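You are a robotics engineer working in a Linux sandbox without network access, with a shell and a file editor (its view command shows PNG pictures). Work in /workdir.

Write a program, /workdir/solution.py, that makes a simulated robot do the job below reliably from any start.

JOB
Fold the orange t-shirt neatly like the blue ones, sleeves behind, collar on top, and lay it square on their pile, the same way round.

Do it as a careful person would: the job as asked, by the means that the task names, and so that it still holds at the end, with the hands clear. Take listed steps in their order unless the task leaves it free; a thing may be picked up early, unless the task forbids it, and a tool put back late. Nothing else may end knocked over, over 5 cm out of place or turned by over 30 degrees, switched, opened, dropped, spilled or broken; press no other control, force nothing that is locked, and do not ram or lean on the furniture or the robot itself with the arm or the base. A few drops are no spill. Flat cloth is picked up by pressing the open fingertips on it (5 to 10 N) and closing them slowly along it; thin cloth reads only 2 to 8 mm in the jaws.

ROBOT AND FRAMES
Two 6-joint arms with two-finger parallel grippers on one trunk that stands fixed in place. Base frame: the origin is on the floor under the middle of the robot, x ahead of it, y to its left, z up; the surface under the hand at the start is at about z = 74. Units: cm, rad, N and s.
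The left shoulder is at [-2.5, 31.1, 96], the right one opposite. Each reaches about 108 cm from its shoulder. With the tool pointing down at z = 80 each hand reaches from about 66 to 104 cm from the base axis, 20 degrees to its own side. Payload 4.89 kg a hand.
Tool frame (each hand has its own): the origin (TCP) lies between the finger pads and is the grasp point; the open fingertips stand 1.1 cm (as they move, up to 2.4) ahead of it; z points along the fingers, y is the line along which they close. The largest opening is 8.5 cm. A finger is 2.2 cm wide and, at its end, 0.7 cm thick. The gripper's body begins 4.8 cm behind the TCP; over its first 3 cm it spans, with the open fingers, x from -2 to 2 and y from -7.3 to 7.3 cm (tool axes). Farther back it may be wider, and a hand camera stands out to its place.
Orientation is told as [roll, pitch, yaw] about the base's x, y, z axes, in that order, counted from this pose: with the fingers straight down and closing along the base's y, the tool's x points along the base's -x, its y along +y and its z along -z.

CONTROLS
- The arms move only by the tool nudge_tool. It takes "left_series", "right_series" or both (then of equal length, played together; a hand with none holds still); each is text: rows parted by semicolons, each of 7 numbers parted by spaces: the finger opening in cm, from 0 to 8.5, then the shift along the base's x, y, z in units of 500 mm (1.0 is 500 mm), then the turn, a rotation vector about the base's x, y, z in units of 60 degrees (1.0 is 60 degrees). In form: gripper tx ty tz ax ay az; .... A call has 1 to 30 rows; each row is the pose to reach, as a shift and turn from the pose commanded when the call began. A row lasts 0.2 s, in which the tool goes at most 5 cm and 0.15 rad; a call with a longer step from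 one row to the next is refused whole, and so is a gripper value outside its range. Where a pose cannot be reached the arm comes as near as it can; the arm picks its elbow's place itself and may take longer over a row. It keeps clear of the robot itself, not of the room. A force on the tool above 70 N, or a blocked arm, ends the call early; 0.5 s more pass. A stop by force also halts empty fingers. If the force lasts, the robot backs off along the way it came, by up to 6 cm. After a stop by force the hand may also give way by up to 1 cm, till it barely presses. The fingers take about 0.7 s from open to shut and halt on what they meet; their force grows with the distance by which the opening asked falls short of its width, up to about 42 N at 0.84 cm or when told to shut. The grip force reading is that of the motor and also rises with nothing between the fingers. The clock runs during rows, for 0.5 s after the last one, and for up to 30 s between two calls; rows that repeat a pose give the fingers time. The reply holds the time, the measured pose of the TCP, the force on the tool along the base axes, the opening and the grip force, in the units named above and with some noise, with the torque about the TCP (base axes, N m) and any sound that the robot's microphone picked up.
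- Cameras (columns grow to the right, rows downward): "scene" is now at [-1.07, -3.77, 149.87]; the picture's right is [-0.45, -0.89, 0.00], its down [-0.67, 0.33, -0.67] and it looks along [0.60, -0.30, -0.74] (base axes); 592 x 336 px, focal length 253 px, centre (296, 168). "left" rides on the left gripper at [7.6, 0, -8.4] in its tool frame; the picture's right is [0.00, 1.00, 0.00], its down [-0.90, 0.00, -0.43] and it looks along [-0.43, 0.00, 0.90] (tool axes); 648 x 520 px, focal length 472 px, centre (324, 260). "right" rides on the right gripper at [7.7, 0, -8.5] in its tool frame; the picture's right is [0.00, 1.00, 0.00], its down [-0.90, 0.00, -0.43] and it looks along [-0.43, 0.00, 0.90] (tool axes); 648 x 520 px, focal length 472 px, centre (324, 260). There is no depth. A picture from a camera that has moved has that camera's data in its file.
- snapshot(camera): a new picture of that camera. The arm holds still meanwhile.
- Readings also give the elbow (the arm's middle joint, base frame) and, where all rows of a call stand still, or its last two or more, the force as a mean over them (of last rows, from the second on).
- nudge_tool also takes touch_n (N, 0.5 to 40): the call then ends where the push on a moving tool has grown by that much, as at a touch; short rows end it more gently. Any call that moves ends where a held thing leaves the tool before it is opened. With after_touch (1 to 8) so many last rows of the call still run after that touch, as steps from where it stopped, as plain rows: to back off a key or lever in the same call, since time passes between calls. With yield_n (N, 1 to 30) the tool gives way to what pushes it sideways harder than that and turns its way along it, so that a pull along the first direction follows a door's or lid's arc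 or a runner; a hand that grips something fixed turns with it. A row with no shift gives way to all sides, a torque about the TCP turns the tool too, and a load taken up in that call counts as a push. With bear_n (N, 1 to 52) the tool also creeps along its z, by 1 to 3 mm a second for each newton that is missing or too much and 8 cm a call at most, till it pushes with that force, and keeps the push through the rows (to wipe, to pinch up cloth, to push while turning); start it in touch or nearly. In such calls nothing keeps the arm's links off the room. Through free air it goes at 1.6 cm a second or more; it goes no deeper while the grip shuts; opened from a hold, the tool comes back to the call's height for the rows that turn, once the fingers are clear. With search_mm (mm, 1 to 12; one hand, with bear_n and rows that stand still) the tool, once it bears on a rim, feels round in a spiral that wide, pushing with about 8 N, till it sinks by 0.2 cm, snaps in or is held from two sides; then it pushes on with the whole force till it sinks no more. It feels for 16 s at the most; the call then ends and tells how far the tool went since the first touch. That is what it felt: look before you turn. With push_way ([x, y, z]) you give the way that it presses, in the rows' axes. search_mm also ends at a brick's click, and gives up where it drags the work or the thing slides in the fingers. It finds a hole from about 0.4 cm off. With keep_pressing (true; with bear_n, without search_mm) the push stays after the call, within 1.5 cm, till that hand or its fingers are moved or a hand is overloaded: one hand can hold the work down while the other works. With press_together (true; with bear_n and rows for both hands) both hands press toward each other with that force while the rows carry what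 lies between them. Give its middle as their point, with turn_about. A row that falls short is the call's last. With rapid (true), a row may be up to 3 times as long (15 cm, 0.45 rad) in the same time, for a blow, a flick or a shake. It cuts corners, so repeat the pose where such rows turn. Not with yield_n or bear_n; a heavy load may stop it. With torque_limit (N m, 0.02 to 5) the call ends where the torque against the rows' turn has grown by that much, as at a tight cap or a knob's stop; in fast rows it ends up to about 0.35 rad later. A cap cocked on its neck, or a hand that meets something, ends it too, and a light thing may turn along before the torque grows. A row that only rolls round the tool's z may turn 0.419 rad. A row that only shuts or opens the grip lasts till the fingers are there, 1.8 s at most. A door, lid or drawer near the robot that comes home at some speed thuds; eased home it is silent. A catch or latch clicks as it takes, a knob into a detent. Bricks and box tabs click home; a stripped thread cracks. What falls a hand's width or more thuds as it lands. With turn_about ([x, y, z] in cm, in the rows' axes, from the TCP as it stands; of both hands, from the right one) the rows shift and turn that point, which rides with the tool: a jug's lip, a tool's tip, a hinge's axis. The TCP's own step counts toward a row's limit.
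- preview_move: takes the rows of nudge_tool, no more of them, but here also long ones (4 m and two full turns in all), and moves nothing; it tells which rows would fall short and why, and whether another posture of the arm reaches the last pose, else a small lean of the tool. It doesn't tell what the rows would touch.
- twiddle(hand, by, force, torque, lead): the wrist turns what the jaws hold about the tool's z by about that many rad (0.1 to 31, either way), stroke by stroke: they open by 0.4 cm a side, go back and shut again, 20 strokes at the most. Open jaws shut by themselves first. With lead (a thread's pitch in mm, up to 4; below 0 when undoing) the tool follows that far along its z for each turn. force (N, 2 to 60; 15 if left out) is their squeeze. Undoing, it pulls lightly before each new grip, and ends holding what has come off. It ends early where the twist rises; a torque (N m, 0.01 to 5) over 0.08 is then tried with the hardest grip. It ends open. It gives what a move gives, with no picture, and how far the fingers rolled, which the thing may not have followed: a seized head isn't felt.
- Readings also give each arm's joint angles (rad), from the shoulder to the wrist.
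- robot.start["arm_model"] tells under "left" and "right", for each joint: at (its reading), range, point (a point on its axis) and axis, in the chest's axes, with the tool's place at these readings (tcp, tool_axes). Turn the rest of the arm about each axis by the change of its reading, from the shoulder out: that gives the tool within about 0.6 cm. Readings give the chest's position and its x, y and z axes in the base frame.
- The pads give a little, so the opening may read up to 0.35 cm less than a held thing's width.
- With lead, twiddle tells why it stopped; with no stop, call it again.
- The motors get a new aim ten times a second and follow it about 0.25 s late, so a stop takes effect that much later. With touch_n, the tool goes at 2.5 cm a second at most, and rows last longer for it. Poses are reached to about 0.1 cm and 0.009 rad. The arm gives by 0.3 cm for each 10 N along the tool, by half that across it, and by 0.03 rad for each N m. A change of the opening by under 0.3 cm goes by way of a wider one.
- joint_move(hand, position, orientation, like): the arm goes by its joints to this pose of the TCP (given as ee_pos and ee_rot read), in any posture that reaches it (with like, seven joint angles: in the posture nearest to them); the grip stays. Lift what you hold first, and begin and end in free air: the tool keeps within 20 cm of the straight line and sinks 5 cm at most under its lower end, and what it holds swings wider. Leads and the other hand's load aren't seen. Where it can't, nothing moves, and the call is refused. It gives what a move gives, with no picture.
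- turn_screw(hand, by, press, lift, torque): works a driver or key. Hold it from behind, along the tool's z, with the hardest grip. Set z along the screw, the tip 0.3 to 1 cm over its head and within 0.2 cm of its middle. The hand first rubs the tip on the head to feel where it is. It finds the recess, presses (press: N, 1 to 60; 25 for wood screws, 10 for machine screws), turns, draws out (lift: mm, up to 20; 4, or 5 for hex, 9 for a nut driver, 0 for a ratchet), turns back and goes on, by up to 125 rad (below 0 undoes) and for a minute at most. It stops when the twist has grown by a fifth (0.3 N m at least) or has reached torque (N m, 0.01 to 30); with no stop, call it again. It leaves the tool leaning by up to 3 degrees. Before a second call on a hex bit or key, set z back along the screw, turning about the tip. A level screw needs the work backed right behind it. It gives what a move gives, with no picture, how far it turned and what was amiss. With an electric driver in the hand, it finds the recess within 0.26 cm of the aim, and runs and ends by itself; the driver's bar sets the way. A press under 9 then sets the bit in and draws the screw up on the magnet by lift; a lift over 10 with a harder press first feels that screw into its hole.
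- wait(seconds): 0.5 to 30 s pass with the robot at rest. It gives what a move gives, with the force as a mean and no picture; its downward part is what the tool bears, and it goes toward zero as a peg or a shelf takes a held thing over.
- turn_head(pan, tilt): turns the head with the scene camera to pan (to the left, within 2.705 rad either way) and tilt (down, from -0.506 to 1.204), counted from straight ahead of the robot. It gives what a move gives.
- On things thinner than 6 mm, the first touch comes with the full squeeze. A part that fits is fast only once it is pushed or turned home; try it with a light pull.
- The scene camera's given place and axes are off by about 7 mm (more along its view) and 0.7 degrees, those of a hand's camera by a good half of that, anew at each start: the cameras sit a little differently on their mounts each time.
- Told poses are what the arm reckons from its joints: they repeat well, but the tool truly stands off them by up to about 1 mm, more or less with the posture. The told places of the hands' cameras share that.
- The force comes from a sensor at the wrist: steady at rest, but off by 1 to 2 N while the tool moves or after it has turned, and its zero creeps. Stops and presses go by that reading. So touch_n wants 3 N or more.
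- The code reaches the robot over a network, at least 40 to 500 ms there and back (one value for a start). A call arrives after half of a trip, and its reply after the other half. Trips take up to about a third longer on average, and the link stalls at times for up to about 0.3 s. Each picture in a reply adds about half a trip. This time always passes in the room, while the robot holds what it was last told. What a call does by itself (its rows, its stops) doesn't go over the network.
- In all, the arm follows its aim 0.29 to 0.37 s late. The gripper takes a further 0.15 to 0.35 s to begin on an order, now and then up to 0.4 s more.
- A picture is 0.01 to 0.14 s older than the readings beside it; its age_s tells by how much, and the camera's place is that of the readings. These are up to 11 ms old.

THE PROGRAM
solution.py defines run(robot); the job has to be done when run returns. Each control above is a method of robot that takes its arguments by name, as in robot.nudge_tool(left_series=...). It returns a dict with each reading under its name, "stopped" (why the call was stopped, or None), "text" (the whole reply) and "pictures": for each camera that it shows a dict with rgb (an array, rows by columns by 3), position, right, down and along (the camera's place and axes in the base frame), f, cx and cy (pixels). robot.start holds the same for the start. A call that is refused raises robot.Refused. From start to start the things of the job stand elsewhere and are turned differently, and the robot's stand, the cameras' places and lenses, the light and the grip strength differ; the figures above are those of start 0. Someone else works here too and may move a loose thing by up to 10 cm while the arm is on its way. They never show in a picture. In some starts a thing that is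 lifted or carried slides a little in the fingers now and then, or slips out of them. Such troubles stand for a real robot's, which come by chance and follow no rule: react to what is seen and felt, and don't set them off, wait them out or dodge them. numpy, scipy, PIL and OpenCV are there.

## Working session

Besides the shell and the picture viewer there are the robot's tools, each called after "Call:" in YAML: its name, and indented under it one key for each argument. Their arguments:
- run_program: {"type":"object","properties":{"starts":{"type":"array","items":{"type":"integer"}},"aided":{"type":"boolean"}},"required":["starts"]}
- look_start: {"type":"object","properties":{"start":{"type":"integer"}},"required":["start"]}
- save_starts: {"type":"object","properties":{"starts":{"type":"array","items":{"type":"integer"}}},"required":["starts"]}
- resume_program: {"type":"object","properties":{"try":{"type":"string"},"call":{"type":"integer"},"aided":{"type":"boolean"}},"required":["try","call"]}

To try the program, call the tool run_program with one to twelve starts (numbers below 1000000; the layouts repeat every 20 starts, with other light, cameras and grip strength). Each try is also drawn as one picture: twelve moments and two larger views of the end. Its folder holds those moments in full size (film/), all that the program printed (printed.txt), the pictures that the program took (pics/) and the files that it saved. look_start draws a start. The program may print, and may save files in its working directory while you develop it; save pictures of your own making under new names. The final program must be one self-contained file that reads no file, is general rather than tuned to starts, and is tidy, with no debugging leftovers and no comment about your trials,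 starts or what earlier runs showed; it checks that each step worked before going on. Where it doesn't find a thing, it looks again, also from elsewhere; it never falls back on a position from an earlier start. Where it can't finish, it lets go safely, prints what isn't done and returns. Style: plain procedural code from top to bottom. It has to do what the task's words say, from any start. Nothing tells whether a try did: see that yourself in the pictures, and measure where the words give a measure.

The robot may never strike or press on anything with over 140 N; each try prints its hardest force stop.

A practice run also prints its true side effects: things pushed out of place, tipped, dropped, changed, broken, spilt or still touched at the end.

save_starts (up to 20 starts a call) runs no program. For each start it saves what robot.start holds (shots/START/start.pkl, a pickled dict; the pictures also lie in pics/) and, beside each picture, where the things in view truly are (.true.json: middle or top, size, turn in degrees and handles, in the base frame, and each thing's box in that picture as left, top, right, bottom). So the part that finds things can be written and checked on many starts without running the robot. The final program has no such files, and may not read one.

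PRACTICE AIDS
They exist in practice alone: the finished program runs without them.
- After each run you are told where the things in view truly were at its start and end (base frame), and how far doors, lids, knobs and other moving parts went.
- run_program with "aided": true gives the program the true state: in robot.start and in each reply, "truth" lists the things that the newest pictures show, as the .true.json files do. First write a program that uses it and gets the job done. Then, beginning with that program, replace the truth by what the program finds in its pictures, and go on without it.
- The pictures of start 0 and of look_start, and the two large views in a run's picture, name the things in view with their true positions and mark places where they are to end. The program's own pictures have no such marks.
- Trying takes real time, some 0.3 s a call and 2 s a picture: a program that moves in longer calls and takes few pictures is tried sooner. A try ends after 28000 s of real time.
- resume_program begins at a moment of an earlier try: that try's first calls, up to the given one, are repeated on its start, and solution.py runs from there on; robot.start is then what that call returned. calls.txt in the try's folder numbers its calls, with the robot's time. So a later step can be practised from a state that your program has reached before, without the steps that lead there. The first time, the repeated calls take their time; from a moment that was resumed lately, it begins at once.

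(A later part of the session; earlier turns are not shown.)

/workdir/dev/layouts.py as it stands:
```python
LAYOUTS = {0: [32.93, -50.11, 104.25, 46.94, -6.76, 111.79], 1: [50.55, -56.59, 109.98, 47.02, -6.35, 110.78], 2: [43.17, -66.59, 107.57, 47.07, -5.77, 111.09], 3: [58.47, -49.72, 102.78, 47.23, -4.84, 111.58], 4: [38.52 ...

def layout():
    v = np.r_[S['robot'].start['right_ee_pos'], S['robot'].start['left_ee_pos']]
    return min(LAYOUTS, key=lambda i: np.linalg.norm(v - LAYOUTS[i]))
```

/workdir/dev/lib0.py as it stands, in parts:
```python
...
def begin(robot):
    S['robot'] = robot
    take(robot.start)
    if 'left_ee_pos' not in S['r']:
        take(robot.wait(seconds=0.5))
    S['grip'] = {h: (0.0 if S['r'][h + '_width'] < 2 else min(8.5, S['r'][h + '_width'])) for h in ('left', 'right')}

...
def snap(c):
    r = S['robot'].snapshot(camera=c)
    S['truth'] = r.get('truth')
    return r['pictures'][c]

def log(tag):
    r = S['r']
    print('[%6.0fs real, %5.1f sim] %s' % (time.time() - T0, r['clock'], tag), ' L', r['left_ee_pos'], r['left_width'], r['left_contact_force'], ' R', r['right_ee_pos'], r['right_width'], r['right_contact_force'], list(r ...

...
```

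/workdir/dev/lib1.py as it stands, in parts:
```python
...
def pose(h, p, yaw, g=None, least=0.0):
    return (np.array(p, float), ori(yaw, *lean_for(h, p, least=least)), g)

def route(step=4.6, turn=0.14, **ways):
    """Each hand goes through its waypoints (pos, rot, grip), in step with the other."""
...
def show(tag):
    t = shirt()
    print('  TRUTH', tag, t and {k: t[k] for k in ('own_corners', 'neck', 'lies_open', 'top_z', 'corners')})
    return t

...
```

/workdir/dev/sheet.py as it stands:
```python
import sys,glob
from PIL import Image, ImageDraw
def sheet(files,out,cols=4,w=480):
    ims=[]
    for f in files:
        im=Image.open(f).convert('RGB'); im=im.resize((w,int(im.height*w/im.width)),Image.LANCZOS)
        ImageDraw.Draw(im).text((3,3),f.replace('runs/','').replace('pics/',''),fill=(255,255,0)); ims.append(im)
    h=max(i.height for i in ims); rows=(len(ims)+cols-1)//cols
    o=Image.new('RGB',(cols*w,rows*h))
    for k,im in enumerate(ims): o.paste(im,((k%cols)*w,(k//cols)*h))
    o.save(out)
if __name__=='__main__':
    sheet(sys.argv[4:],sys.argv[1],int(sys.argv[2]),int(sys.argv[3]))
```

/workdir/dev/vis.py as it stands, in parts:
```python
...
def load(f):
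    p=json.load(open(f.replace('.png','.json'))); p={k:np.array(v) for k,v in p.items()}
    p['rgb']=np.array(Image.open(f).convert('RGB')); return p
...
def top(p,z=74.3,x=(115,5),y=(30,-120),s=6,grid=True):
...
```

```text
  TRUTH diagonal {'own_corners': [[40.5, 8.4, 120.5], [40.1, -14.6, 97.1], [39.7, -66.7, 122.4], [42.3, -6.0, 86.6]], 'neck': [41.0, -40.6, 94.2], 'lies_open': 0.13, 'top_z': 124.2, 'corners': [[37.3, 11.2, 119.8], [39.7, -66.7, 122.4], [41.6, -65.0, 122.6], [40.0, 12.4, 120.2]]}
[   894s real,  41.2 sim] let go  L [82.93, -5.99, 88.07] 4.0 [-0.1, 0.6, 0.0]  R [83.04, -75.99, 83.93] 0.35 [0.1, 0.6, -0.1] []
  TRUTH laid diagonal {'own_corners': [[83.6, -5.5, 74.2], [60.4, -27.5, 75.1], [81.6, -77.3, 82.3], [51.5, -17.2, 74.3]], 'neck': [58.4, -53.3, 74.2], 'lies_open': 0.52, 'top_z': 83.8, 'corners': [[51.8, -14.7, 74.2], [60.7, -61.1, 74.2], [83.5, -75.9, 80.2], [81.6, -1.7, 74.5]]}
[  1020s real,  48.0 sim] at  L [52.97, -17.69, 76.74] 5.05 [1.9, -0.1, 1.9]  R [82.99, -76.03, 83.97] 0.35 [-0.2, 0.3, 0.1] []
[  1131s real,  52.7 sim] pinched  L [53.06, -17.69, 76.65] 0.35 [2.7, 0.0, 5.4]  R [82.99, -76.02, 83.97] 0.35 [-0.1, 0.1, -0.2] []
[  1259s real,  57.5 sim] both up  L [40.81, -5.05, 141.75] 0.35 [-0.8, 2.1, -1.6]  R [40.98, -60.99, 141.94] 0.35 [-0.3, -0.1, -0.8] []
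[  1325s real,  61.6 sim] stretched 72.0  L [40.84, 2.93, 141.69] 0.35 [0.3, -2.7, -0.7]  R [41.07, -69.04, 142.0] 0.4 [0.1, 2.2, -0.2] []
  TRUTH open {'own_corners': [[43.0, -8.4, 89.8], [42.7, -53.4, 88.9], [39.7, -70.2, 140.3], [41.5, 3.0, 139.8]], 'neck': [39.5, -32.9, 128.9], 'lies_open': 0.12, 'top_z': 141.7, 'corners': [[41.4, 3.8, 139.5], [39.7, -70.2, 140.3], [41.0, -69.2, 140.5], [42.6, 3.7, 139.0]]}
[  1431s real,  68.1 sim] laid  L [89.0, 4.26, 78.13] 0.35 [0.2, -1.6, 1.1]  R [89.01, -66.27, 78.17] 0.4 [-0.4, 1.3, 0.5] []
[  1461s real,  71.8 sim] let go  L [89.01, 4.28, 87.98] 4.05 [0.7, -0.5, 1.2]  R [89.06, -66.28, 88.03] 4.0 [-0.1, 0.2, 0.2] []
[  1469s real,  77.7 sim] top view  L [45.02, 21.97, 104.99] 4.05 [2.7, -2.1, 2.6]  R [38.01, -35.95, 146.96] 8.53 [-2.7, -2.7, -0.4] []
  TRUTH flat {'own_corners': [[49.4, -8.6, 74.6], [49.6, -52.6, 74.3], [87.7, -67.2, 76.0], [90.8, 2.6, 75.7]], 'neck': [78.0, -31.8, 75.9], 'lies_open': 0.65, 'top_z': 77.5, 'corners': [[48.6, -7.8, 75.2], [49.2, -53.0, 75.4], [90.0, -66.4, 76.4], [92.2, 3.6, 74.2]]}
[  1471s real,  80.5 sim] waited  L [45.03, 21.97, 104.99] 4.05 [3.1, -2.5, 2.8]  R [38.05, -36.01, 146.88] 8.53 [-2.0, -3.1, -0.8] []

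start 7: the program ran to its end; ended at 82 s after 28 calls; force stops 0; side effects: none; picture: runs/005_start7/film.png
truly, at the start (base frame, cm): orange t-shirt middle [60.4, -31.0, 78.4], its own corners (two of the hem, then the upper outer ends) [[51.1, -32.7, 74.4], [61.2, -29.0, 74.2], [53.6, -44.6, 75.2], [53.0, -25.7, 74.1]], the middle of its top edge [71.7, -33.2, 74.4], 12% lying open; folded blue t-shirt middle [52.7, -82.2, 76.9], turned -99.0 degrees; folded blue t-shirt middle [54.3, -82.1, 74.9], turned -102.0 degrees; green rag middle [67.7, 7.6, 76.1], its own corners [[68.1, 13.7, 74.2], [59.5, 10.1, 74.2], [75.1, 9.7, 76.4], [77.9, 8.9, 74.1]], 24% lying open
truly, at the end (base frame, cm): orange t-shirt middle [76.5, -31.9, 74.9], its own corners (two of the hem, then the upper outer ends) [[94.7, -4.6, 74.4], [73.7, -14.0, 74.1], [38.4, -34.0, 74.2], [98.0, -56.9, 76.9]], the middle of its top edge [66.7, -56.3, 74.5], 66% lying open; rusty roadside barrier middle [65.5, 36.3, 75.2], turned -86.0 degrees; green rag middle [67.7, 7.6, 76.1], its own corners [[68.1, 13.7, 74.2], [59.5, 10.1, 74.2], [75.1, 9.7, 76.4], [77.9, 8.9, 74.1]], 24% lying open
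'neck': [35.8, -48.9, 90.6], 'lies_open': 0.12, 'top_z': 123.8, 'corners': [[33.3, 11.3, 121.0], [34.6, -70.3, 122.4], [37.1, -68.1, 120.5], [36.3, 12.2, 121.3]]}
[   830s real,  40.8 sim] let go  L [76.01, -0.99, 88.02] 0.43 [-0.2, -0.3, -0.7]  R [79.99, -77.58, 89.96] 4.01 [0.1, 0.3, -0.7] []
[   905s real,  45.2 sim] top view  L [76.01, -0.99, 88.02] 0.43 [-0.2, -0.4, -0.7]  R [37.94, -35.97, 146.93] 8.52 [-0.5, 1.5, -1.3] []
  TRUTH laid diagonal {'own_corners': [[73.6, 0.3, 85.2], [55.1, -30.1, 75.3], [83.1, -73.6, 76.4], [40.3, -22.7, 74.2]], 'neck': [52.1, -57.0, 74.2], 'lies_open': 0.59, 'top_z': 87.5, 'corners': [[40.0, -20.0, 75.0], [55.9, -64.1, 74.2], [83.8, -73.2, 75.4], [76.7, 1.5, 84.7]]}
[   983s real,  49.8 sim] at  L [76.01, -0.97, 88.03] 0.43 [-0.3, 0.1, -0.5]  R [41.84, -22.66, 76.89] 5.04 [-0.3, 2.0, -0.6] []
[  1065s real,  54.5 sim] pinched  L [76.0, -0.97, 88.04] 0.43 [-0.1, -0.1, -0.3]  R [41.9, -22.7, 76.64] 0.48 [0.6, 1.4, 4.3] []
[  1165s real,  58.8 sim] both up  L [36.08, -12.03, 142.04] 0.43 [-1.0, -0.5, -0.8]  R [35.9, -54.0, 141.65] 0.48 [0.1, 0.5, -1.4] []
stopped: stopped in row 15 (right hand): the force on the tool changed by as much as was asked; the commanded pose now lies on the row's line, as far along as the tool got
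[  1227s real,  62.5 sim] stretched 54.7  L [36.06, -5.73, 141.97] 0.43 [-0.3, -3.1, -1.0]  R [35.9, -60.39, 141.55] 0.48 [0.2, 2.7, -0.2] []
  TRUTH open {'own_corners': [[35.3, -6.4, 138.1], [45.1, -23.2, 111.0], [37.1, -36.7, 77.0], [35.2, -61.1, 140.3]], 'neck': [35.7, -55.8, 105.6], 'lies_open': 0.09, 'top_z': 143.1, 'corners': [[34.3, -61.6, 139.1], [38.2, -60.7, 127.7], [36.5, -4.3, 138.9], [36.1, -4.4, 140.2]]}
[  1363s real,  69.2 sim] laid  L [95.99, -4.34, 78.12] 0.43 [0.0, -1.7, 0.1]  R [96.0, -57.49, 77.93] 0.48 [0.3, 2.5, -0.5] []
[  1407s real,  72.1 sim] let go  L [96.0, -4.26, 88.03] 4.03 [0.9, 1.4, -0.6]  R [96.01, -57.63, 87.91] 3.96 [0.6, -0.1, 0.1] []
[  1416s real,  78.4 sim] top view  L [44.98, 21.99, 104.88] 4.03 [0.9, 0.4, -0.5]  R [38.0, -35.98, 146.92] 8.52 [-0.1, 1.5, -0.9] []
  TRUTH flat {'own_corners': [[94.7, -4.6, 74.4], [73.7, -14.0, 74.1], [38.4, -34.0, 74.2], [98.0, -56.9, 76.9]], 'neck': [66.7, -56.3, 74.5], 'lies_open': 0.66, 'top_z': 77.9, 'corners': [[43.1, -40.9, 74.2], [97.8, -58.1, 76.4], [99.5, -6.0, 77.9], [39.4, -29.6, 75.2]]}
[  1418s real,  81.5 sim] waited  L [45.01, 21.97, 104.88] 4.03 [1.0, 0.9, -0.6]  R [38.03, -36.0, 146.9] 8.52 [-0.6, 1.5, -0.5] []

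start 8: the program ran to its end; ended at 97 s after 28 calls; force stops 0; side effects: none; picture: runs/005_start8/film.png
truly, at the start (base frame, cm): orange t-shirt middle [48.2, -32.2, 78.4], its own corners (two of the hem, then the upper outer ends) [[38.8, -33.2, 74.4], [49.2, -30.3, 74.2], [40.3, -45.2, 75.2], [41.2, -26.3, 74.1]], the middle of its top edge [59.3, -35.3, 74.4], 12% lying open; green rag middle [57.7, 7.6, 76.1], its own corners [[58.1, 13.7, 74.2], [49.5, 10.1, 74.2], [65.1, 9.7, 76.4], [67.9, 8.9, 74.1]], 24% lying open; folded blue t-shirt middle [41.5, -84.5, 76.9], turned -95.0 degrees
truly, at the end (base frame, cm): orange t-shirt middle [40.4, -64.0, 76.6], its own corners (two of the hem, then the upper outer ends) [[38.8, -45.5, 74.2], [27.9, -60.6, 75.2], [75.2, -67.3, 76.9], [19.9, -59.1, 73.2]], the middle of its top edge [41.2, -71.2, 78.3], 24% lying open; green rag middle [57.7, 7.6, 76.1], its own corners [[58.2, 13.7, 74.2], [49.5, 10.1, 74.2], [66.0, 9.2, 76.5], [67.9, 8.9, 74.1]], 24% lying open; rusty roadside barrier middle [55.5, 36.3, 75.2], turned -86.0 degrees; orange pigment tin middle [67.5, 39.3, 74.9], turned -100.0 degrees
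1, 90.4], [24.8, -70.2, 122.5], [28.3, -16.5, 75.9]], 'neck': [25.2, -51.1, 88.6], 'lies_open': 0.11, 'top_z': 123.8, 'corners': [[25.2, 12.0, 121.9], [24.8, -70.2, 122.5], [27.1, -68.2, 120.3], [25.2, 12.0, 121.9]]}
[  1100s real,  56.9 sim] let go  L [67.97, -6.02, 88.02] 4.0 [-0.7, 0.0, 0.2]  R [68.02, -82.95, 84.07] 0.32 [-0.9, 0.2, -0.2] []
  TRUTH laid diagonal {'own_corners': [[69.3, -4.4, 74.6], [37.5, -39.1, 74.6], [66.7, -84.2, 82.7], [30.2, -31.1, 74.1]], 'neck': [37.4, -66.5, 74.9], 'lies_open': 0.62, 'top_z': 83.9, 'corners': [[27.2, -28.4, 74.6], [30.6, -62.3, 74.2], [67.8, -83.9, 80.3], [69.3, -4.4, 74.6]]}
  SHORT left [ 31.7 -31.6  76.8] [ 29.32 -23.93  99.72] clock: 63.2
left_ee_pos: [29.32, -23.93, 99.72]
left_ee_rot: [-0.004, 0.004, -0.615]
left_contact_force: [0.3, -1.5, -0.5]
left_moment: [0.19, 0.04, 0.04]
left_width: 5.04
left_grip_force: 0.0
left_jo
[  1209s real,  63.2 sim] at  L [29.32, -23.93, 99.72] 5.04 [0.3, -1.5, -0.5]  R [68.03, -82.98, 84.03] 0.32 [-0.2, 0.5, -0.4] []
[  1282s real,  67.3 sim] pinched  L [29.3, -23.9, 96.61] 0.0 [-0.8, -1.2, -0.6]  R [68.03, -82.96, 84.05] 0.32 [-0.4, 0.4, -0.7] []
[  1387s real,  72.7 sim] both up  L [26.04, -4.99, 141.97] 0.0 [0.7, -0.3, 1.9]  R [26.0, -61.0, 141.94] 0.32 [0.2, 0.0, -1.7] []
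[  1440s real,  77.0 sim] stretched 72.0  L [25.94, 3.02, 141.95] 0.0 [-0.6, 0.3, 0.1]  R [25.95, -69.0, 141.99] 0.32 [0.0, 0.2, -1.0] []
  TRUTH open {'own_corners': [[39.1, -45.6, 74.2], [30.1, -57.4, 85.5], [24.7, -70.3, 140.6], [20.5, -58.9, 74.1]], 'neck': [29.9, -74.6, 102.8], 'lies_open': 0.1, 'top_z': 141.8, 'corners': [[17.9, -64.6, 80.1], [32.2, -77.2, 110.0], [40.3, -47.1, 74.4], [18.4, -55.7, 73.7]]}
[  1545s real,  84.4 sim] laid  L [74.09, 4.22, 78.1] 0.0 [-1.3, -0.1, -0.5]  R [73.98, -66.24, 78.04] 0.32 [-0.5, -0.2, 0.4] []
[  1572s real,  87.4 sim] let go  L [74.05, 4.18, 88.08] 4.0 [-0.8, 0.2, -0.7]  R [74.05, -66.27, 87.98] 4.04 [0.0, 0.2, 0.0] []
[  1581s real,  94.2 sim] top view  L [44.96, 21.95, 104.98] 4.0 [-0.3, -1.7, -3.0]  R [37.88, -35.95, 147.03] 8.47 [-1.0, 0.7, -0.5] []
  TRUTH flat {'own_corners': [[38.8, -45.5, 74.2], [27.9, -60.6, 75.2], [75.2, -67.3, 76.9], [19.9, -59.1, 73.2]], 'neck': [41.2, -71.2, 78.3], 'lies_open': 0.24, 'top_z': 83.5, 'corners': [[18.3, -56.2, 72.6], [19.6, -68.3, 74.9], [76.7, -65.9, 76.2], [76.2, -63.6, 75.6]]}
[  1583s real,  97.3 sim] waited  L [44.97, 21.94, 104.99] 4.0 [0.2, -1.5, -3.1]  R [37.92, -35.97, 147.0] 8.47 [-0.7, 1.0, -0.6] []

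start 9: the program ran to its end; ended at 86 s after 28 calls; force stops 0; side effects: none; picture: runs/005_start9/film.png
truly, at the start (base frame, cm): orange t-shirt middle [56.2, -40.0, 78.4], its own corners (two of the hem, then the upper outer ends) [[47.0, -38.2, 74.4], [57.8, -38.4, 74.2], [45.0, -50.2, 75.2], [51.3, -32.3, 74.1]], the middle of its top edge [66.0, -46.1, 74.4], 12% lying open; green rag middle [67.7, -7.4, 76.1], its own corners [[68.2, -1.3, 74.2], [59.5, -4.9, 74.2], [75.2, -5.3, 76.4], [77.9, -6.1, 74.1]], 24% lying open
truly, at the end (base frame, cm): orange t-shirt middle [77.9, -43.3, 75.2], its own corners (two of the hem, then the upper outer ends) [[92.2, -25.1, 74.8], [79.8, -40.5, 74.8], [44.4, -35.7, 74.1], [95.5, -68.6, 77.2]], the middle of its top edge [63.2, -64.9, 74.2], 52% lying open; rusty roadside barrier middle [65.5, 21.3, 75.2], turned -86.0 degrees; orange pigment tin middle [77.5, 24.3, 74.9], turned -100.0 degrees
75.7], [43.4, -28.8, 74.2]], 'neck': [53.5, -63.7, 74.2], 'lies_open': 0.54, 'top_z': 88.1, 'corners': [[43.6, -26.0, 75.1], [56.7, -71.1, 74.2], [83.7, -82.6, 75.3], [76.5, -11.5, 85.9]]}
[  1122s real,  49.2 sim] at  L [76.01, -15.88, 88.03] 0.87 [-0.1, -0.6, 0.0]  R [44.96, -28.75, 76.83] 5.04 [1.3, 0.5, 1.2] []
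[  1307s real,  58.8 sim] pinched  L [75.99, -15.89, 88.04] 0.87 [0.2, 0.0, 0.1]  R [45.0, -28.8, 76.63] 0.39 [0.6, -0.5, 9.9] []
[  1423s real,  64.1 sim] both up  L [36.01, -27.18, 141.91] 0.84 [1.5, 1.6, 2.3]  R [35.94, -68.95, 141.69] 0.39 [-0.2, 0.6, -0.5] []
stopped: stopped in row 9 (left hand): the force on the tool changed by as much as was asked; the commanded pose now lies on the row's line, as far along as the tool got
[  1468s real,  66.5 sim] stretched 48.1  L [36.04, -24.09, 141.84] 0.87 [-0.1, -3.6, -1.4]  R [35.87, -72.15, 141.67] 0.39 [-0.2, 3.3, -0.5] []
  TRUTH open {'own_corners': [[36.3, -23.6, 138.5], [40.9, -42.7, 120.6], [41.7, -39.1, 79.2], [34.9, -73.1, 140.2]], 'neck': [36.4, -66.1, 105.0], 'lies_open': 0.09, 'top_z': 143.4, 'corners': [[35.1, -20.7, 136.9], [34.6, -73.2, 139.1], [39.9, -69.7, 110.3], [36.3, -20.8, 137.6]]}
  SHORT left [ 96.  -22.7  78. ] [ 91.87 -22.59  80.79] clock: 72.5
left_ee_pos: [91.87, -22.59, 80.79]
left_ee_rot: [0.728, -0.661, -1.48]
left_contact_force: [0.9, -2.3, -0.6]
left_moment: [-0.09, 0.15, -0.24]
left_width: 0.84
left_grip_force: 41.9
left_
  SHORT right [ 96.  -69.3  78. ] [ 92.28 -69.18  80.45] clock: 72.5
left_ee_pos: [91.87, -22.59, 80.79]
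left_ee_rot: [0.728, -0.661, -1.48]
left_contact_force: [0.9, -2.3, -0.6]
left_moment: [-0.09, 0.15, -0.24]
left_width: 0.84
left_grip_force: 41.9
left_
[  1543s real,  72.5 sim] laid  L [91.87, -22.59, 80.79] 0.84 [0.9, -2.3, -0.6]  R [92.28, -69.18, 80.45] 0.39 [-0.1, 2.6, 0.1] []
[  1570s real,  76.1 sim] let go  L [91.87, -22.53, 90.71] 4.03 [1.5, 0.3, -0.7]  R [92.29, -69.33, 90.49] 4.0 [0.1, 0.0, -0.7] []
[  1577s real,  83.1 sim] top view  L [45.01, 22.01, 104.97] 4.03 [0.5, -3.9, -4.6]  R [37.94, -35.95, 146.92] 8.51 [0.8, 0.4, 0.5] []
  TRUTH flat {'own_corners': [[92.2, -25.1, 74.8], [79.8, -40.5, 74.8], [44.4, -35.7, 74.1], [95.5, -68.6, 77.2]], 'neck': [63.2, -64.9, 74.2], 'lies_open': 0.52, 'top_z': 79.8, 'corners': [[43.9, -35.1, 74.6], [55.4, -63.2, 74.6], [96.1, -68.4, 75.4], [92.1, -20.2, 74.8]]}
[  1579s real,  86.1 sim] waited  L [45.02, 22.01, 104.96] 4.03 [0.4, -3.8, -4.8]  R [38.0, -36.02, 146.89] 8.51 [0.9, 0.9, 0.5] []

start 10: the program ran to its end; ended at 84 s after 28 calls; force stops 0; side effects: none; picture: runs/005_start10/film.png
truly, at the start (base frame, cm): orange t-shirt middle [53.4, -35.3, 78.4], its own corners (two of the hem, then the upper outer ends) [[44.0, -34.5, 74.5], [54.8, -33.6, 74.2], [43.3, -46.6, 75.2], [47.6, -28.2, 74.1]], the middle of its top edge [63.8, -40.4, 74.4], 12% lying open; folded blue t-shirt middle [47.0, -80.5, 76.9], turned -100.0 degrees; folded blue t-shirt middle [48.5, -80.4, 74.9], turned -102.0 degrees; green rag middle [62.7, 2.6, 76.1], its own corners [[63.2, 8.7, 74.2], [54.5, 5.1, 74.2], [70.1, 4.7, 76.4], [72.9, 3.9, 74.1]], 24% lying open
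truly, at the end (base frame, cm): orange t-shirt middle [67.2, -34.9, 74.7], its own corners (two of the hem, then the upper outer ends) [[41.3, -13.4, 74.5], [41.8, -57.1, 74.2], [78.5, -69.9, 75.1], [79.3, -0.2, 75.7]], the middle of its top edge [68.0, -35.1, 74.6], 64% lying open; rusty roadside barrier middle [60.5, 31.3, 75.2], turned -86.0 degrees; green rag middle [62.7, 2.6, 76.1], its own corners [[63.1, 8.8, 74.2], [54.5, 5.1, 74.2], [71.6, 4.1, 76.2], [72.9, 4.1, 74.1]], 24% lying open; orange pigment tin middle [72.5, 34.3, 74.9], turned -100.0 degrees
on the row's line, as far along as the tool got
[   758s real,  35.9 sim] stretched 74.7  L [31.08, 2.87, 123.71] 0.72 [-0.7, -4.1, -1.1]  R [31.03, -71.85, 124.01] 0.4 [0.1, 3.4, -0.3] []
  TRUTH diagonal {'own_corners': [[33.1, 3.5, 120.7], [31.6, -23.1, 94.4], [29.7, -73.3, 122.3], [32.2, -11.6, 86.8]], 'neck': [31.2, -46.8, 94.2], 'lies_open': 0.13, 'top_z': 124.1, 'corners': [[28.7, 6.5, 120.1], [29.7, -73.3, 122.3], [29.7, -73.3, 122.3], [33.2, 6.4, 121.1]]}
[   890s real,  42.5 sim] let go  L [72.94, -10.93, 88.02] 4.05 [-0.5, -0.4, 0.2]  R [73.03, -83.68, 84.01] 0.36 [0.1, 0.2, 0.3] []
  TRUTH laid diagonal {'own_corners': [[74.7, -10.4, 74.5], [48.2, -36.6, 74.6], [71.7, -85.2, 82.4], [42.6, -24.1, 74.1]], 'neck': [48.4, -60.3, 74.2], 'lies_open': 0.52, 'top_z': 83.6, 'corners': [[42.6, -21.3, 74.9], [50.9, -65.8, 75.8], [73.5, -83.4, 80.4], [75.0, -8.0, 74.7]]}
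[  1029s real,  50.0 sim] at  L [44.05, -24.58, 76.78] 5.04 [0.8, 1.1, -1.0]  R [73.03, -83.68, 84.02] 0.36 [0.6, -0.5, -0.6] []
[  1214s real,  58.5 sim] pinched  L [44.12, -24.6, 76.6] 0.47 [1.7, 0.3, 7.1]  R [73.01, -83.67, 84.04] 0.36 [0.5, 0.3, 0.8] []
[  1327s real,  63.1 sim] both up  L [30.95, -9.93, 141.57] 0.44 [2.2, 0.8, -1.5]  R [30.96, -66.0, 141.92] 0.36 [0.9, 0.1, 0.0] []
[  1382s real,  67.0 sim] stretched 72.0  L [30.91, -2.02, 141.5] 0.44 [1.0, -2.9, -1.6]  R [30.94, -73.98, 142.03] 0.4 [-0.3, 2.2, -1.3] []
  TRUTH open {'own_corners': [[32.8, -13.0, 90.0], [34.4, -58.4, 89.5], [29.6, -75.5, 140.4], [31.4, -2.2, 139.7]], 'neck': [29.1, -37.9, 128.7], 'lies_open': 0.12, 'top_z': 141.6, 'corners': [[31.0, -1.5, 139.4], [29.6, -75.5, 140.4], [29.6, -75.5, 140.4], [32.7, -1.1, 139.0]]}
[  1473s real,  72.6 sim] laid  L [79.0, -0.7, 78.12] 0.44 [-1.4, -3.0, 1.2]  R [79.04, -71.19, 78.1] 0.4 [-1.4, 1.6, -0.6] []
[  1495s real,  75.2 sim] let go  L [79.03, -0.71, 87.96] 4.05 [-0.6, -2.0, 0.5]  R [79.05, -71.27, 88.02] 4.01 [0.0, 0.1, -1.2] []
[  1503s real,  81.7 sim] top view  L [44.95, 21.99, 104.95] 4.05 [-1.3, -0.4, -0.5]  R [38.05, -35.95, 147.05] 8.51 [-1.5, -1.9, 0.7] []
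  TRUTH flat {'own_corners': [[41.3, -13.4, 74.5], [41.8, -57.1, 74.2], [78.5, -69.9, 75.1], [79.3, -0.2, 75.7]], 'neck': [68.0, -35.1, 74.6], 'lies_open': 0.64, 'top_z': 77.1, 'corners': [[40.6, -12.8, 75.5], [40.6, -57.4, 74.5], [81.6, -69.4, 75.0], [79.7, 2.2, 75.3]]}
[  1506s real,  84.4 sim] waited  L [44.94, 21.98, 104.96] 4.05 [-2.4, -0.3, -0.3]  R [38.09, -35.97, 147.02] 8.51 [-1.0, -2.9, 0.6] []

start 11: the program ran to its end; ended at 83 s after 28 calls; force stops 0; side effects: none; picture: runs/005_start11/film.png
truly, at the start (base frame, cm): orange t-shirt middle [53.6, -43.1, 78.4], its own corners (two of the hem, then the upper outer ends) [[44.1, -43.5, 74.4], [54.7, -41.3, 74.2], [45.0, -55.6, 75.2], [47.0, -36.8, 74.1]], the middle of its top edge [64.5, -46.8, 74.4], 12% lying open; green rag middle [62.7, -2.4, 76.1], its own corners [[63.2, 3.6, 74.2], [54.5, 0.1, 74.2], [70.2, -0.3, 76.4], [72.9, -1.2, 74.1]], 24% lying open; folded blue t-shirt middle [47.5, -89.9, 76.9], turned -83.0 degrees; folded blue t-shirt middle [49.0, -88.7, 74.9], turned -86.0 degrees
truly, at the end (base frame, cm): orange t-shirt middle [75.8, -35.7, 75.2], its own corners (two of the hem, then the upper outer ends) [[92.9, -18.5, 75.9], [73.1, -32.2, 74.3], [41.1, -28.5, 74.1], [96.8, -54.5, 75.5]], the middle of its top edge [63.7, -55.0, 74.8], 49% lying open; rusty roadside barrier middle [60.5, 26.3, 75.2], turned -86.0 degrees; orange pigment tin middle [72.5, 29.2, 74.9], turned -100.0 degrees; green rag middle [62.7, -2.4, 76.1], its own corners [[63.2, 3.6, 74.2], [54.5, 0.1, 74.2], [70.2, -0.3, 76.4], [72.9, -1.2, 74.1]], 24% lying open
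-50.9, 93.5], 'lies_open': 0.12, 'top_z': 124.5, 'corners': [[26.7, 1.3, 122.2], [29.7, -76.5, 122.2], [31.1, -75.2, 123.8], [31.2, 1.1, 123.1]]}
[   933s real,  42.0 sim] let go  L [70.99, -10.94, 87.95] 0.84 [-0.3, -0.4, -0.5]  R [74.92, -79.79, 89.95] 3.97 [-0.1, -0.1, -0.5] []
[  1041s real,  46.5 sim] top view  L [70.98, -10.93, 87.96] 0.84 [-0.7, -0.4, -0.4]  R [37.96, -35.98, 146.98] 8.53 [-0.6, -2.0, 1.9] []
  TRUTH laid diagonal {'own_corners': [[70.4, -9.2, 86.3], [49.3, -31.5, 75.6], [79.2, -76.3, 75.2], [41.5, -19.9, 74.1]], 'neck': [49.7, -55.2, 74.2], 'lies_open': 0.51, 'top_z': 88.9, 'corners': [[41.7, -17.2, 75.1], [52.2, -62.8, 74.2], [79.2, -76.3, 75.2], [71.0, -5.8, 87.4]]}
[  1137s real,  50.8 sim] at  L [71.0, -10.93, 87.96] 0.84 [-0.4, 0.0, -0.5]  R [43.06, -19.87, 76.83] 5.05 [-0.4, -2.1, 1.7] []
[  1276s real,  56.7 sim] pinched  L [70.98, -10.93, 87.97] 0.84 [-0.3, -0.4, -0.4]  R [43.1, -19.92, 76.67] 0.37 [0.6, -2.0, 6.2] []
[  1389s real,  61.2 sim] both up  L [31.06, -22.1, 142.0] 0.84 [0.2, -3.3, -1.6]  R [30.94, -63.95, 141.67] 0.37 [0.2, 2.0, -0.5] []
stopped: stopped in row 6 (left hand): the force on the tool changed by as much as was asked; the commanded pose now lies on the row's line, as far along as the tool got
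[  1419s real,  63.0 sim] stretched 44.8  L [30.94, -20.55, 141.95] 0.84 [-0.7, -4.9, -0.7]  R [30.92, -65.38, 141.7] 0.37 [-0.1, 4.4, -0.6] []
  TRUTH open {'own_corners': [[31.2, -20.2, 139.5], [36.1, -32.7, 116.9], [36.7, -32.3, 80.1], [30.5, -65.8, 140.3]], 'neck': [31.4, -58.4, 106.3], 'lies_open': 0.09, 'top_z': 143.7, 'corners': [[28.8, -16.8, 137.4], [29.7, -66.4, 139.1], [36.2, -61.5, 111.2], [32.6, -17.8, 138.1]]}
[  1517s real,  69.2 sim] laid  L [90.93, -19.36, 78.32] 0.84 [-0.2, -2.9, 1.1]  R [90.96, -62.65, 78.05] 0.37 [0.1, 2.9, 0.7] []
[  1543s real,  72.1 sim] let go  L [91.04, -19.21, 88.1] 4.03 [1.2, 0.4, -0.2]  R [90.96, -62.81, 88.04] 4.09 [0.1, 0.0, 0.0] []
[  1555s real,  79.6 sim] top view  L [44.9, 21.96, 105.11] 4.03 [-1.3, 0.9, 0.5]  R [37.95, -36.03, 147.03] 8.53 [-0.3, -2.3, 0.9] []
  TRUTH flat {'own_corners': [[92.9, -18.5, 75.9], [73.1, -32.2, 74.3], [41.1, -28.5, 74.1], [96.8, -54.5, 75.5]], 'neck': [63.7, -55.0, 74.8], 'lies_open': 0.49, 'top_z': 79.2, 'corners': [[41.2, -25.3, 75.1], [55.8, -54.9, 74.2], [97.3, -55.2, 75.7], [93.7, -14.8, 75.6]]}
[  1556s real,  82.4 sim] waited  L [44.9, 21.96, 105.11] 4.03 [-1.0, 0.8, 1.0]  R [37.95, -36.03, 147.03] 8.53 [-0.2, -2.3, 1.3] []
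```

```bash
cd /workdir/dev; cat > tops.py <<'E'
import sys,glob
from vis import *
def tops(files,out,cols=4,s=4,x=(110,15),y=(20,-100),z=74.4):
    ims=[]
    for f in files:
        im=top(load(f),z,x,y,s); im=np.clip(im*(150/np.percentile(im,70)),0,255).astype('u1'); cv2.putText(im,f.split('runs/')[-1].replace('/pics',''),(30,im.shape[0]-5),0,.45,(0,255,255),1); ims.append(im)
    while len(ims)%cols: ims.append(ims[0]*0)
    Image.fromarray(np.vstack([np.hstack(ims[i:i+cols]) for i in range(0,len(ims),cols)])).save(out)
E
python3 - <<'E'
from tops import *
g=lambda i,c: sorted(glob.glob(f'../runs/005_start{i}/pics/*_{c}.png'))
tops([g(i,'right')[-1] for i in (0,2,6,10,1,3,5,7)]+[g(i,'right')[-2] for i in (1,3,5,7)],'../pics/a.png')
from sheet import sheet
sheet([g(i,'left')[1] for i in (0,1,3,7)]+[g(0,'scene')[2],g(7,'scene')[2],g(0,'scene')[3],g(7,'scene')[3]],'../pics/b.png',4,450)
E
```

```text
(no output)
```

View /workdir/pics/a.png

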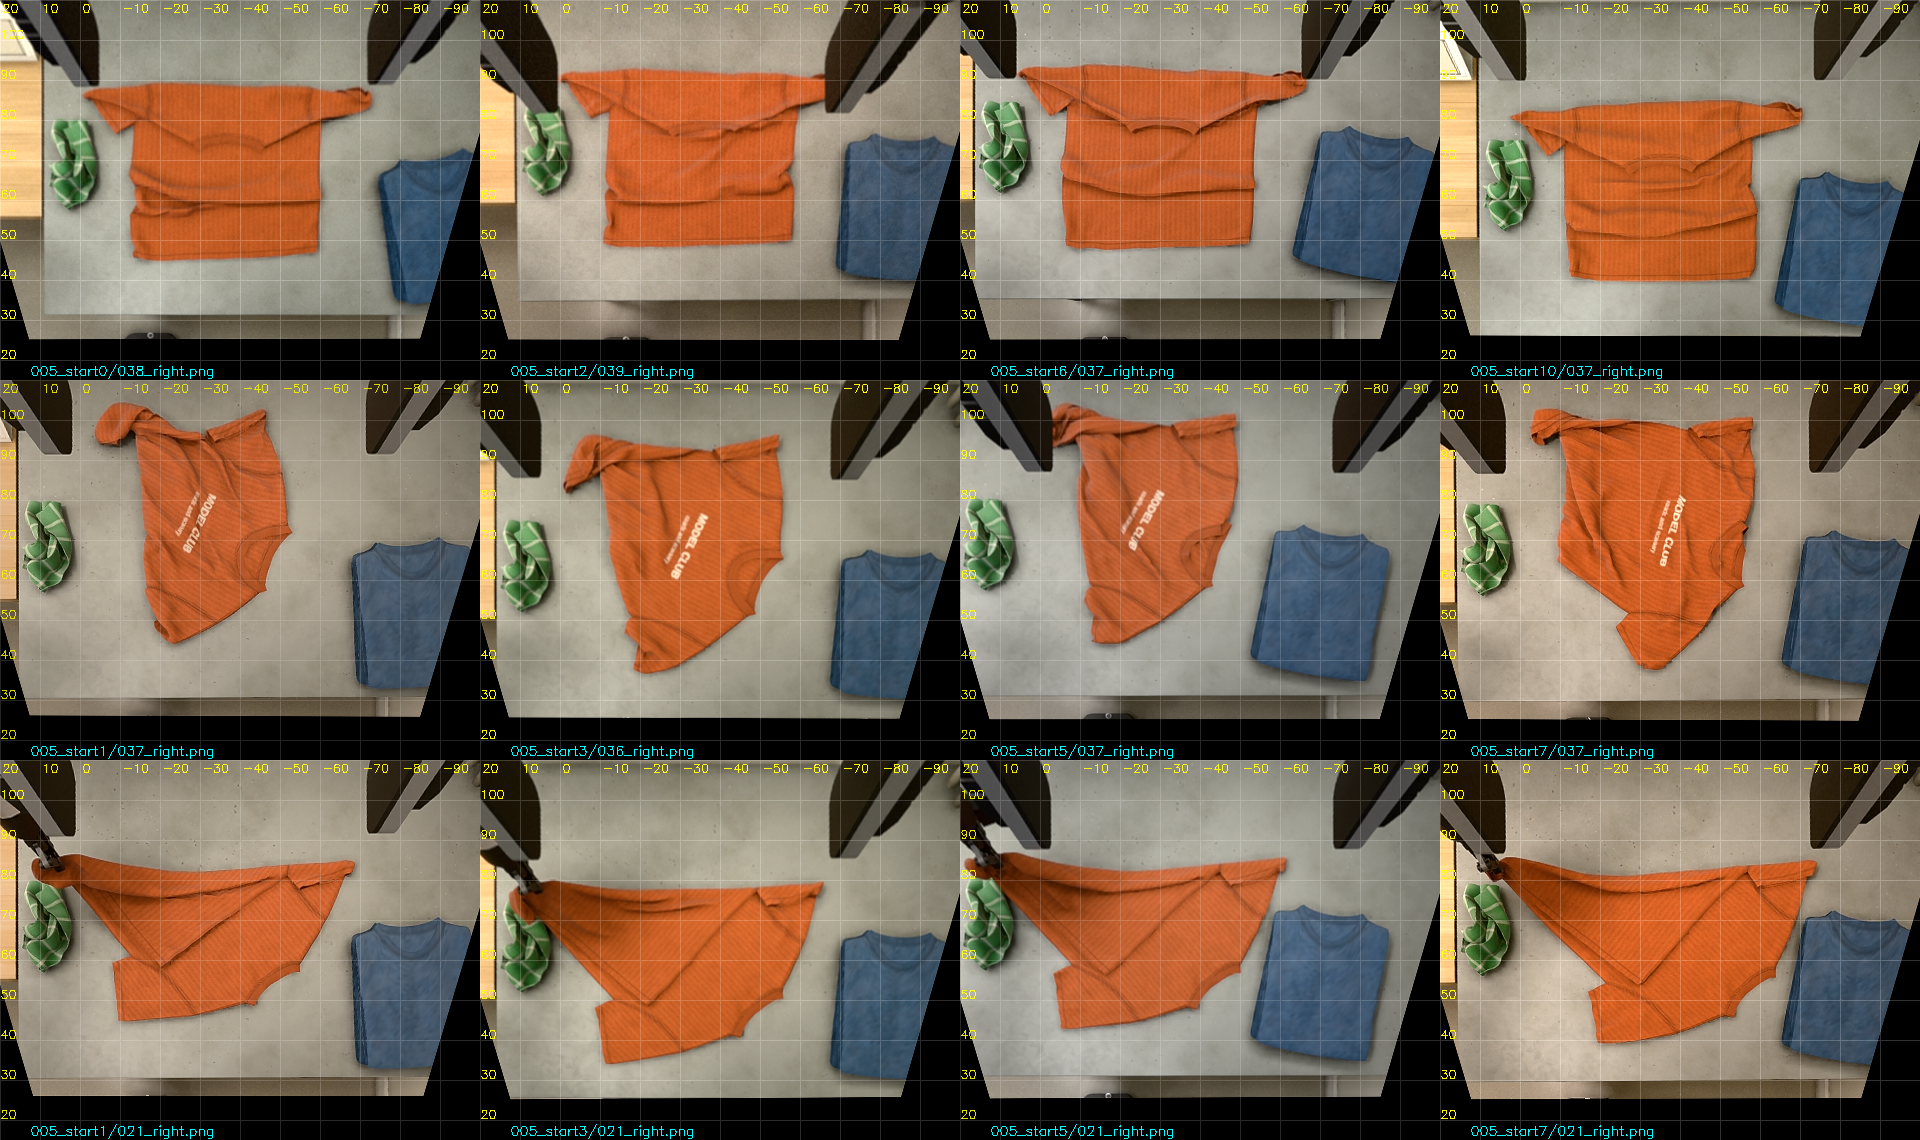

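View /workdir/pics/b.png

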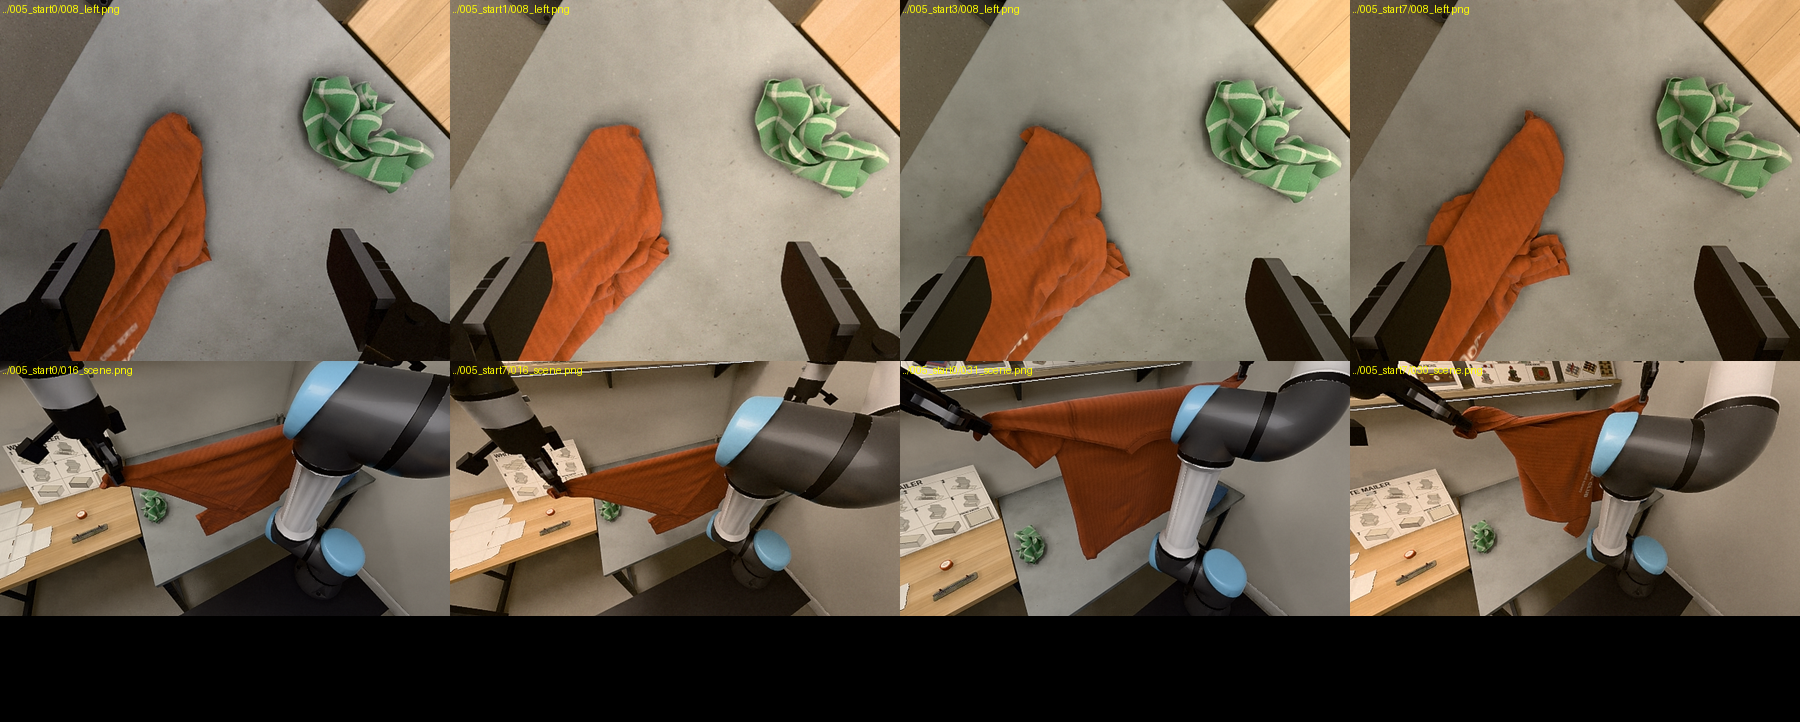

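```bash
cd /workdir/dev; python3 - <<'E'
from tops import *
g=lambda i,c: sorted(glob.glob(f'../runs/005_start{i}/pics/*_{c}.png'))
tops([g(7,'right')[-2],g(6,'right')[-1]],'../pics/a.png',2,11,(100,30),(10,-75))
E
cat > e4.py <<'E'

def run(robot):
    begin(robot)
    log('begin')
    O = np.array([0, 5, 0])
    route(right=[pose('right', O + [52, -8, 156], 30, least=55), pose('right', O + [52, -33, 141], 15, least=45),
                 pose('right', O + [52, -58, 124], 0, least=30)],
          left=[pose('left', [45, 20, 115], -40), pose('left', O + [48, 5, 112], -50, 8.5), pose('left', O + [48, -5, 105], -60, 8.5)]); log('trail')
    snap('left'); t = show('tip')
E
cd ..; cat dev/lib0.py dev/layouts.py dev/lib1.py dev/e4.py > solution.py; cat runs/005_start2/calls.txt | head -12; sed -n 1,12p runs/005_start2/printed.txt | cut -c1-200
```

```text
1 2.4 s nudge_tool
2 5.6 s nudge_tool
3 14.5 s nudge_tool
4 21.7 s nudge_tool
5 23.8 s nudge_tool
6 24.3 s snapshot
7 24.9 s snapshot
8 28.2 s nudge_tool
9 38.0 s nudge_tool
10 41.7 s nudge_tool
11 45.4 s nudge_tool
12 45.9 s snapshot
layout 2
[    17s real,   5.6 sim] at  L [44.98, 14.98, 114.96] 8.53 [-1.1, 1.4, -2.8]  R [52.53, -46.87, 76.8] 5.05 [4.9, -2.6, -0.5] []
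[   271s real,  14.5 sim] pinched  L [44.97, 14.99, 114.96] 8.53 [-0.6, 1.5, -2.9]  R [52.61, -46.92, 76.74] 0.37 [4.9, -3.0, 7.0] []
[   525s real,  23.8 sim] trail  L [53.01, -4.99, 112.01] 8.53 [-0.6, 1.4, -3.4]  R [56.87, -58.02, 121.67] 0.37 [-0.8, 0.1, -0.7] []
  TRUTH tip {'own_corners': [[50.9, -15.8, 74.2], [61.7, -35.5, 76.5], [55.1, -58.2, 120.1], [62.8, -29.4, 74.1]], 'neck': [50.8, -58.0, 82.9], 'lies_open': 0.21, 'top_z': 121.6, 'corners': [[48.8, -1
[   596s real,  28.2 sim] at  L [51.08, -17.31, 76.57] 6.04 [-1.7, 2.1, -4.2]  R [56.88, -58.01, 121.65] 0.37 [-0.8, 0.3, -0.9] []
[   767s real,  38.0 sim] pinched  L [51.18, -17.41, 76.72] 0.47 [-2.7, 1.1, 7.1]  R [56.85, -58.01, 121.66] 0.37 [-0.7, -0.2, -0.4] []
[   843s real,  41.7 sim] both up  L [40.89, -2.87, 123.37] 0.47 [-1.2, 1.3, -5.4]  R [40.99, -65.97, 123.98] 0.37 [4.6, -1.5, -1.6] []
stopped: stopped in row 14 (left hand): the force on the tool changed by as much as was asked; the commanded pose now lies on the row's line, as far along as the tool got
[   909s real,  45.4 sim] stretched 74.2  L [40.94, 2.67, 123.31] 0.47 [0.2, -3.5, -0.6]  R [41.04, -71.53, 123.96] 0.37 [-0.2, 3.8, -1.1] []
  TRUTH diagonal {'own_corners': [[37.3, 7.1, 119.4], [39.8, -23.8, 94.2], [39.7, -73.0, 122.5], [42.8, -16.5, 79.8]], 'neck': [40.6, -50.6, 91.2], 'lies_open': 0.12, 'top_z': 124.5, 'corners': [[37.2
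[  1078s real,  53.5 sim] let go  L [82.99, -10.97, 88.01] 4.09 [0.3, 0.3, 0.1]  R [82.96, -83.19, 84.14] 0.37 [-0.7, 0.8, -0.7] []
```

Call:
resume_program:
  try: "004_start1"
  call: 5
  aided: true

```text
start 1: the program ran to its end; ended at 21 s after 2 calls; force stops 0; side effects: work tee is still touched; picture: runs/006_start1/film.png
truly, at the start (base frame, cm): orange t-shirt middle [49.5, -25.3, 78.4], its own corners (two of the hem, then the upper outer ends) [[40.5, -22.5, 74.4], [51.2, -23.9, 74.2], [37.2, -34.1, 75.2], [45.4, -17.1, 74.1]], the middle of its top edge [58.5, -32.5, 74.4], 12% lying open; folded blue t-shirt middle [51.0, -82.7, 76.9], turned -86.0 degrees; green rag middle [67.7, 7.6, 76.1], its own corners [[68.1, 13.7, 74.2], [59.5, 10.1, 74.2], [75.1, 9.7, 76.4], [77.9, 8.9, 74.1]], 24% lying open; folded blue t-shirt middle [52.6, -81.7, 74.9], turned -88.0 degrees
truly, at the end (base frame, cm): orange t-shirt middle [56.4, -43.5, 87.5], its own corners (two of the hem, then the upper outer ends) [[54.2, -16.7, 74.2], [54.8, -38.8, 75.8], [51.5, -53.5, 121.6], [58.6, -36.4, 74.1]], the middle of its top edge [44.9, -54.7, 88.0], 18% lying open; green rag middle [67.7, 7.6, 76.1], its own corners [[68.1, 13.7, 74.2], [59.5, 10.1, 74.2], [75.1, 9.7, 76.4], [77.9, 8.9, 74.1]], 24% lying open
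[   115s real,  14.3 sim] begin  L [50.05, 15.02, 109.99] 8.51 [2.3, -0.5, -1.0]  R [55.02, -34.96, 177.91] 0.36 [-1.2, -1.6, -3.6] []
[   175s real,  20.4 sim] trail  L [47.94, -0.05, 105.05] 8.51 [1.7, 2.1, 0.8]  R [51.93, -53.05, 124.07] 0.36 [-0.2, -0.8, -1.8] []
  TRUTH tip {'own_corners': [[54.2, -16.7, 74.2], [54.8, -38.8, 75.8], [51.5, -53.5, 121.6], [58.6, -36.4, 74.1]], 'neck': [45.3, -54.3, 87.9], 'lies_open': 0.17, 'top_z': 124.4, 'corners': [[42.3, -56.0, 95.1], [57.8, -54.2, 106.1], [62.7, -23.7, 75.7], [53.0, -16.4, 74.2]]}
```

```bash
cd /workdir; ls runs; cat runs/006*/calls.txt
```

```text
002_start1
003_start0
004_start0
004_start1
004_start2
004_start3
005_start0
005_start1
005_start10
005_start11
005_start2
005_start3
005_start4
005_start5
005_start6
005_start7
005_start8
005_start9
006_start1
1 2.5 s nudge_tool
2 3.7 s nudge_tool
3 7.8 s nudge_tool
4 10.7 s nudge_tool
5 14.3 s nudge_tool
6 20.4 s nudge_tool
7 20.5 s snapshot
```

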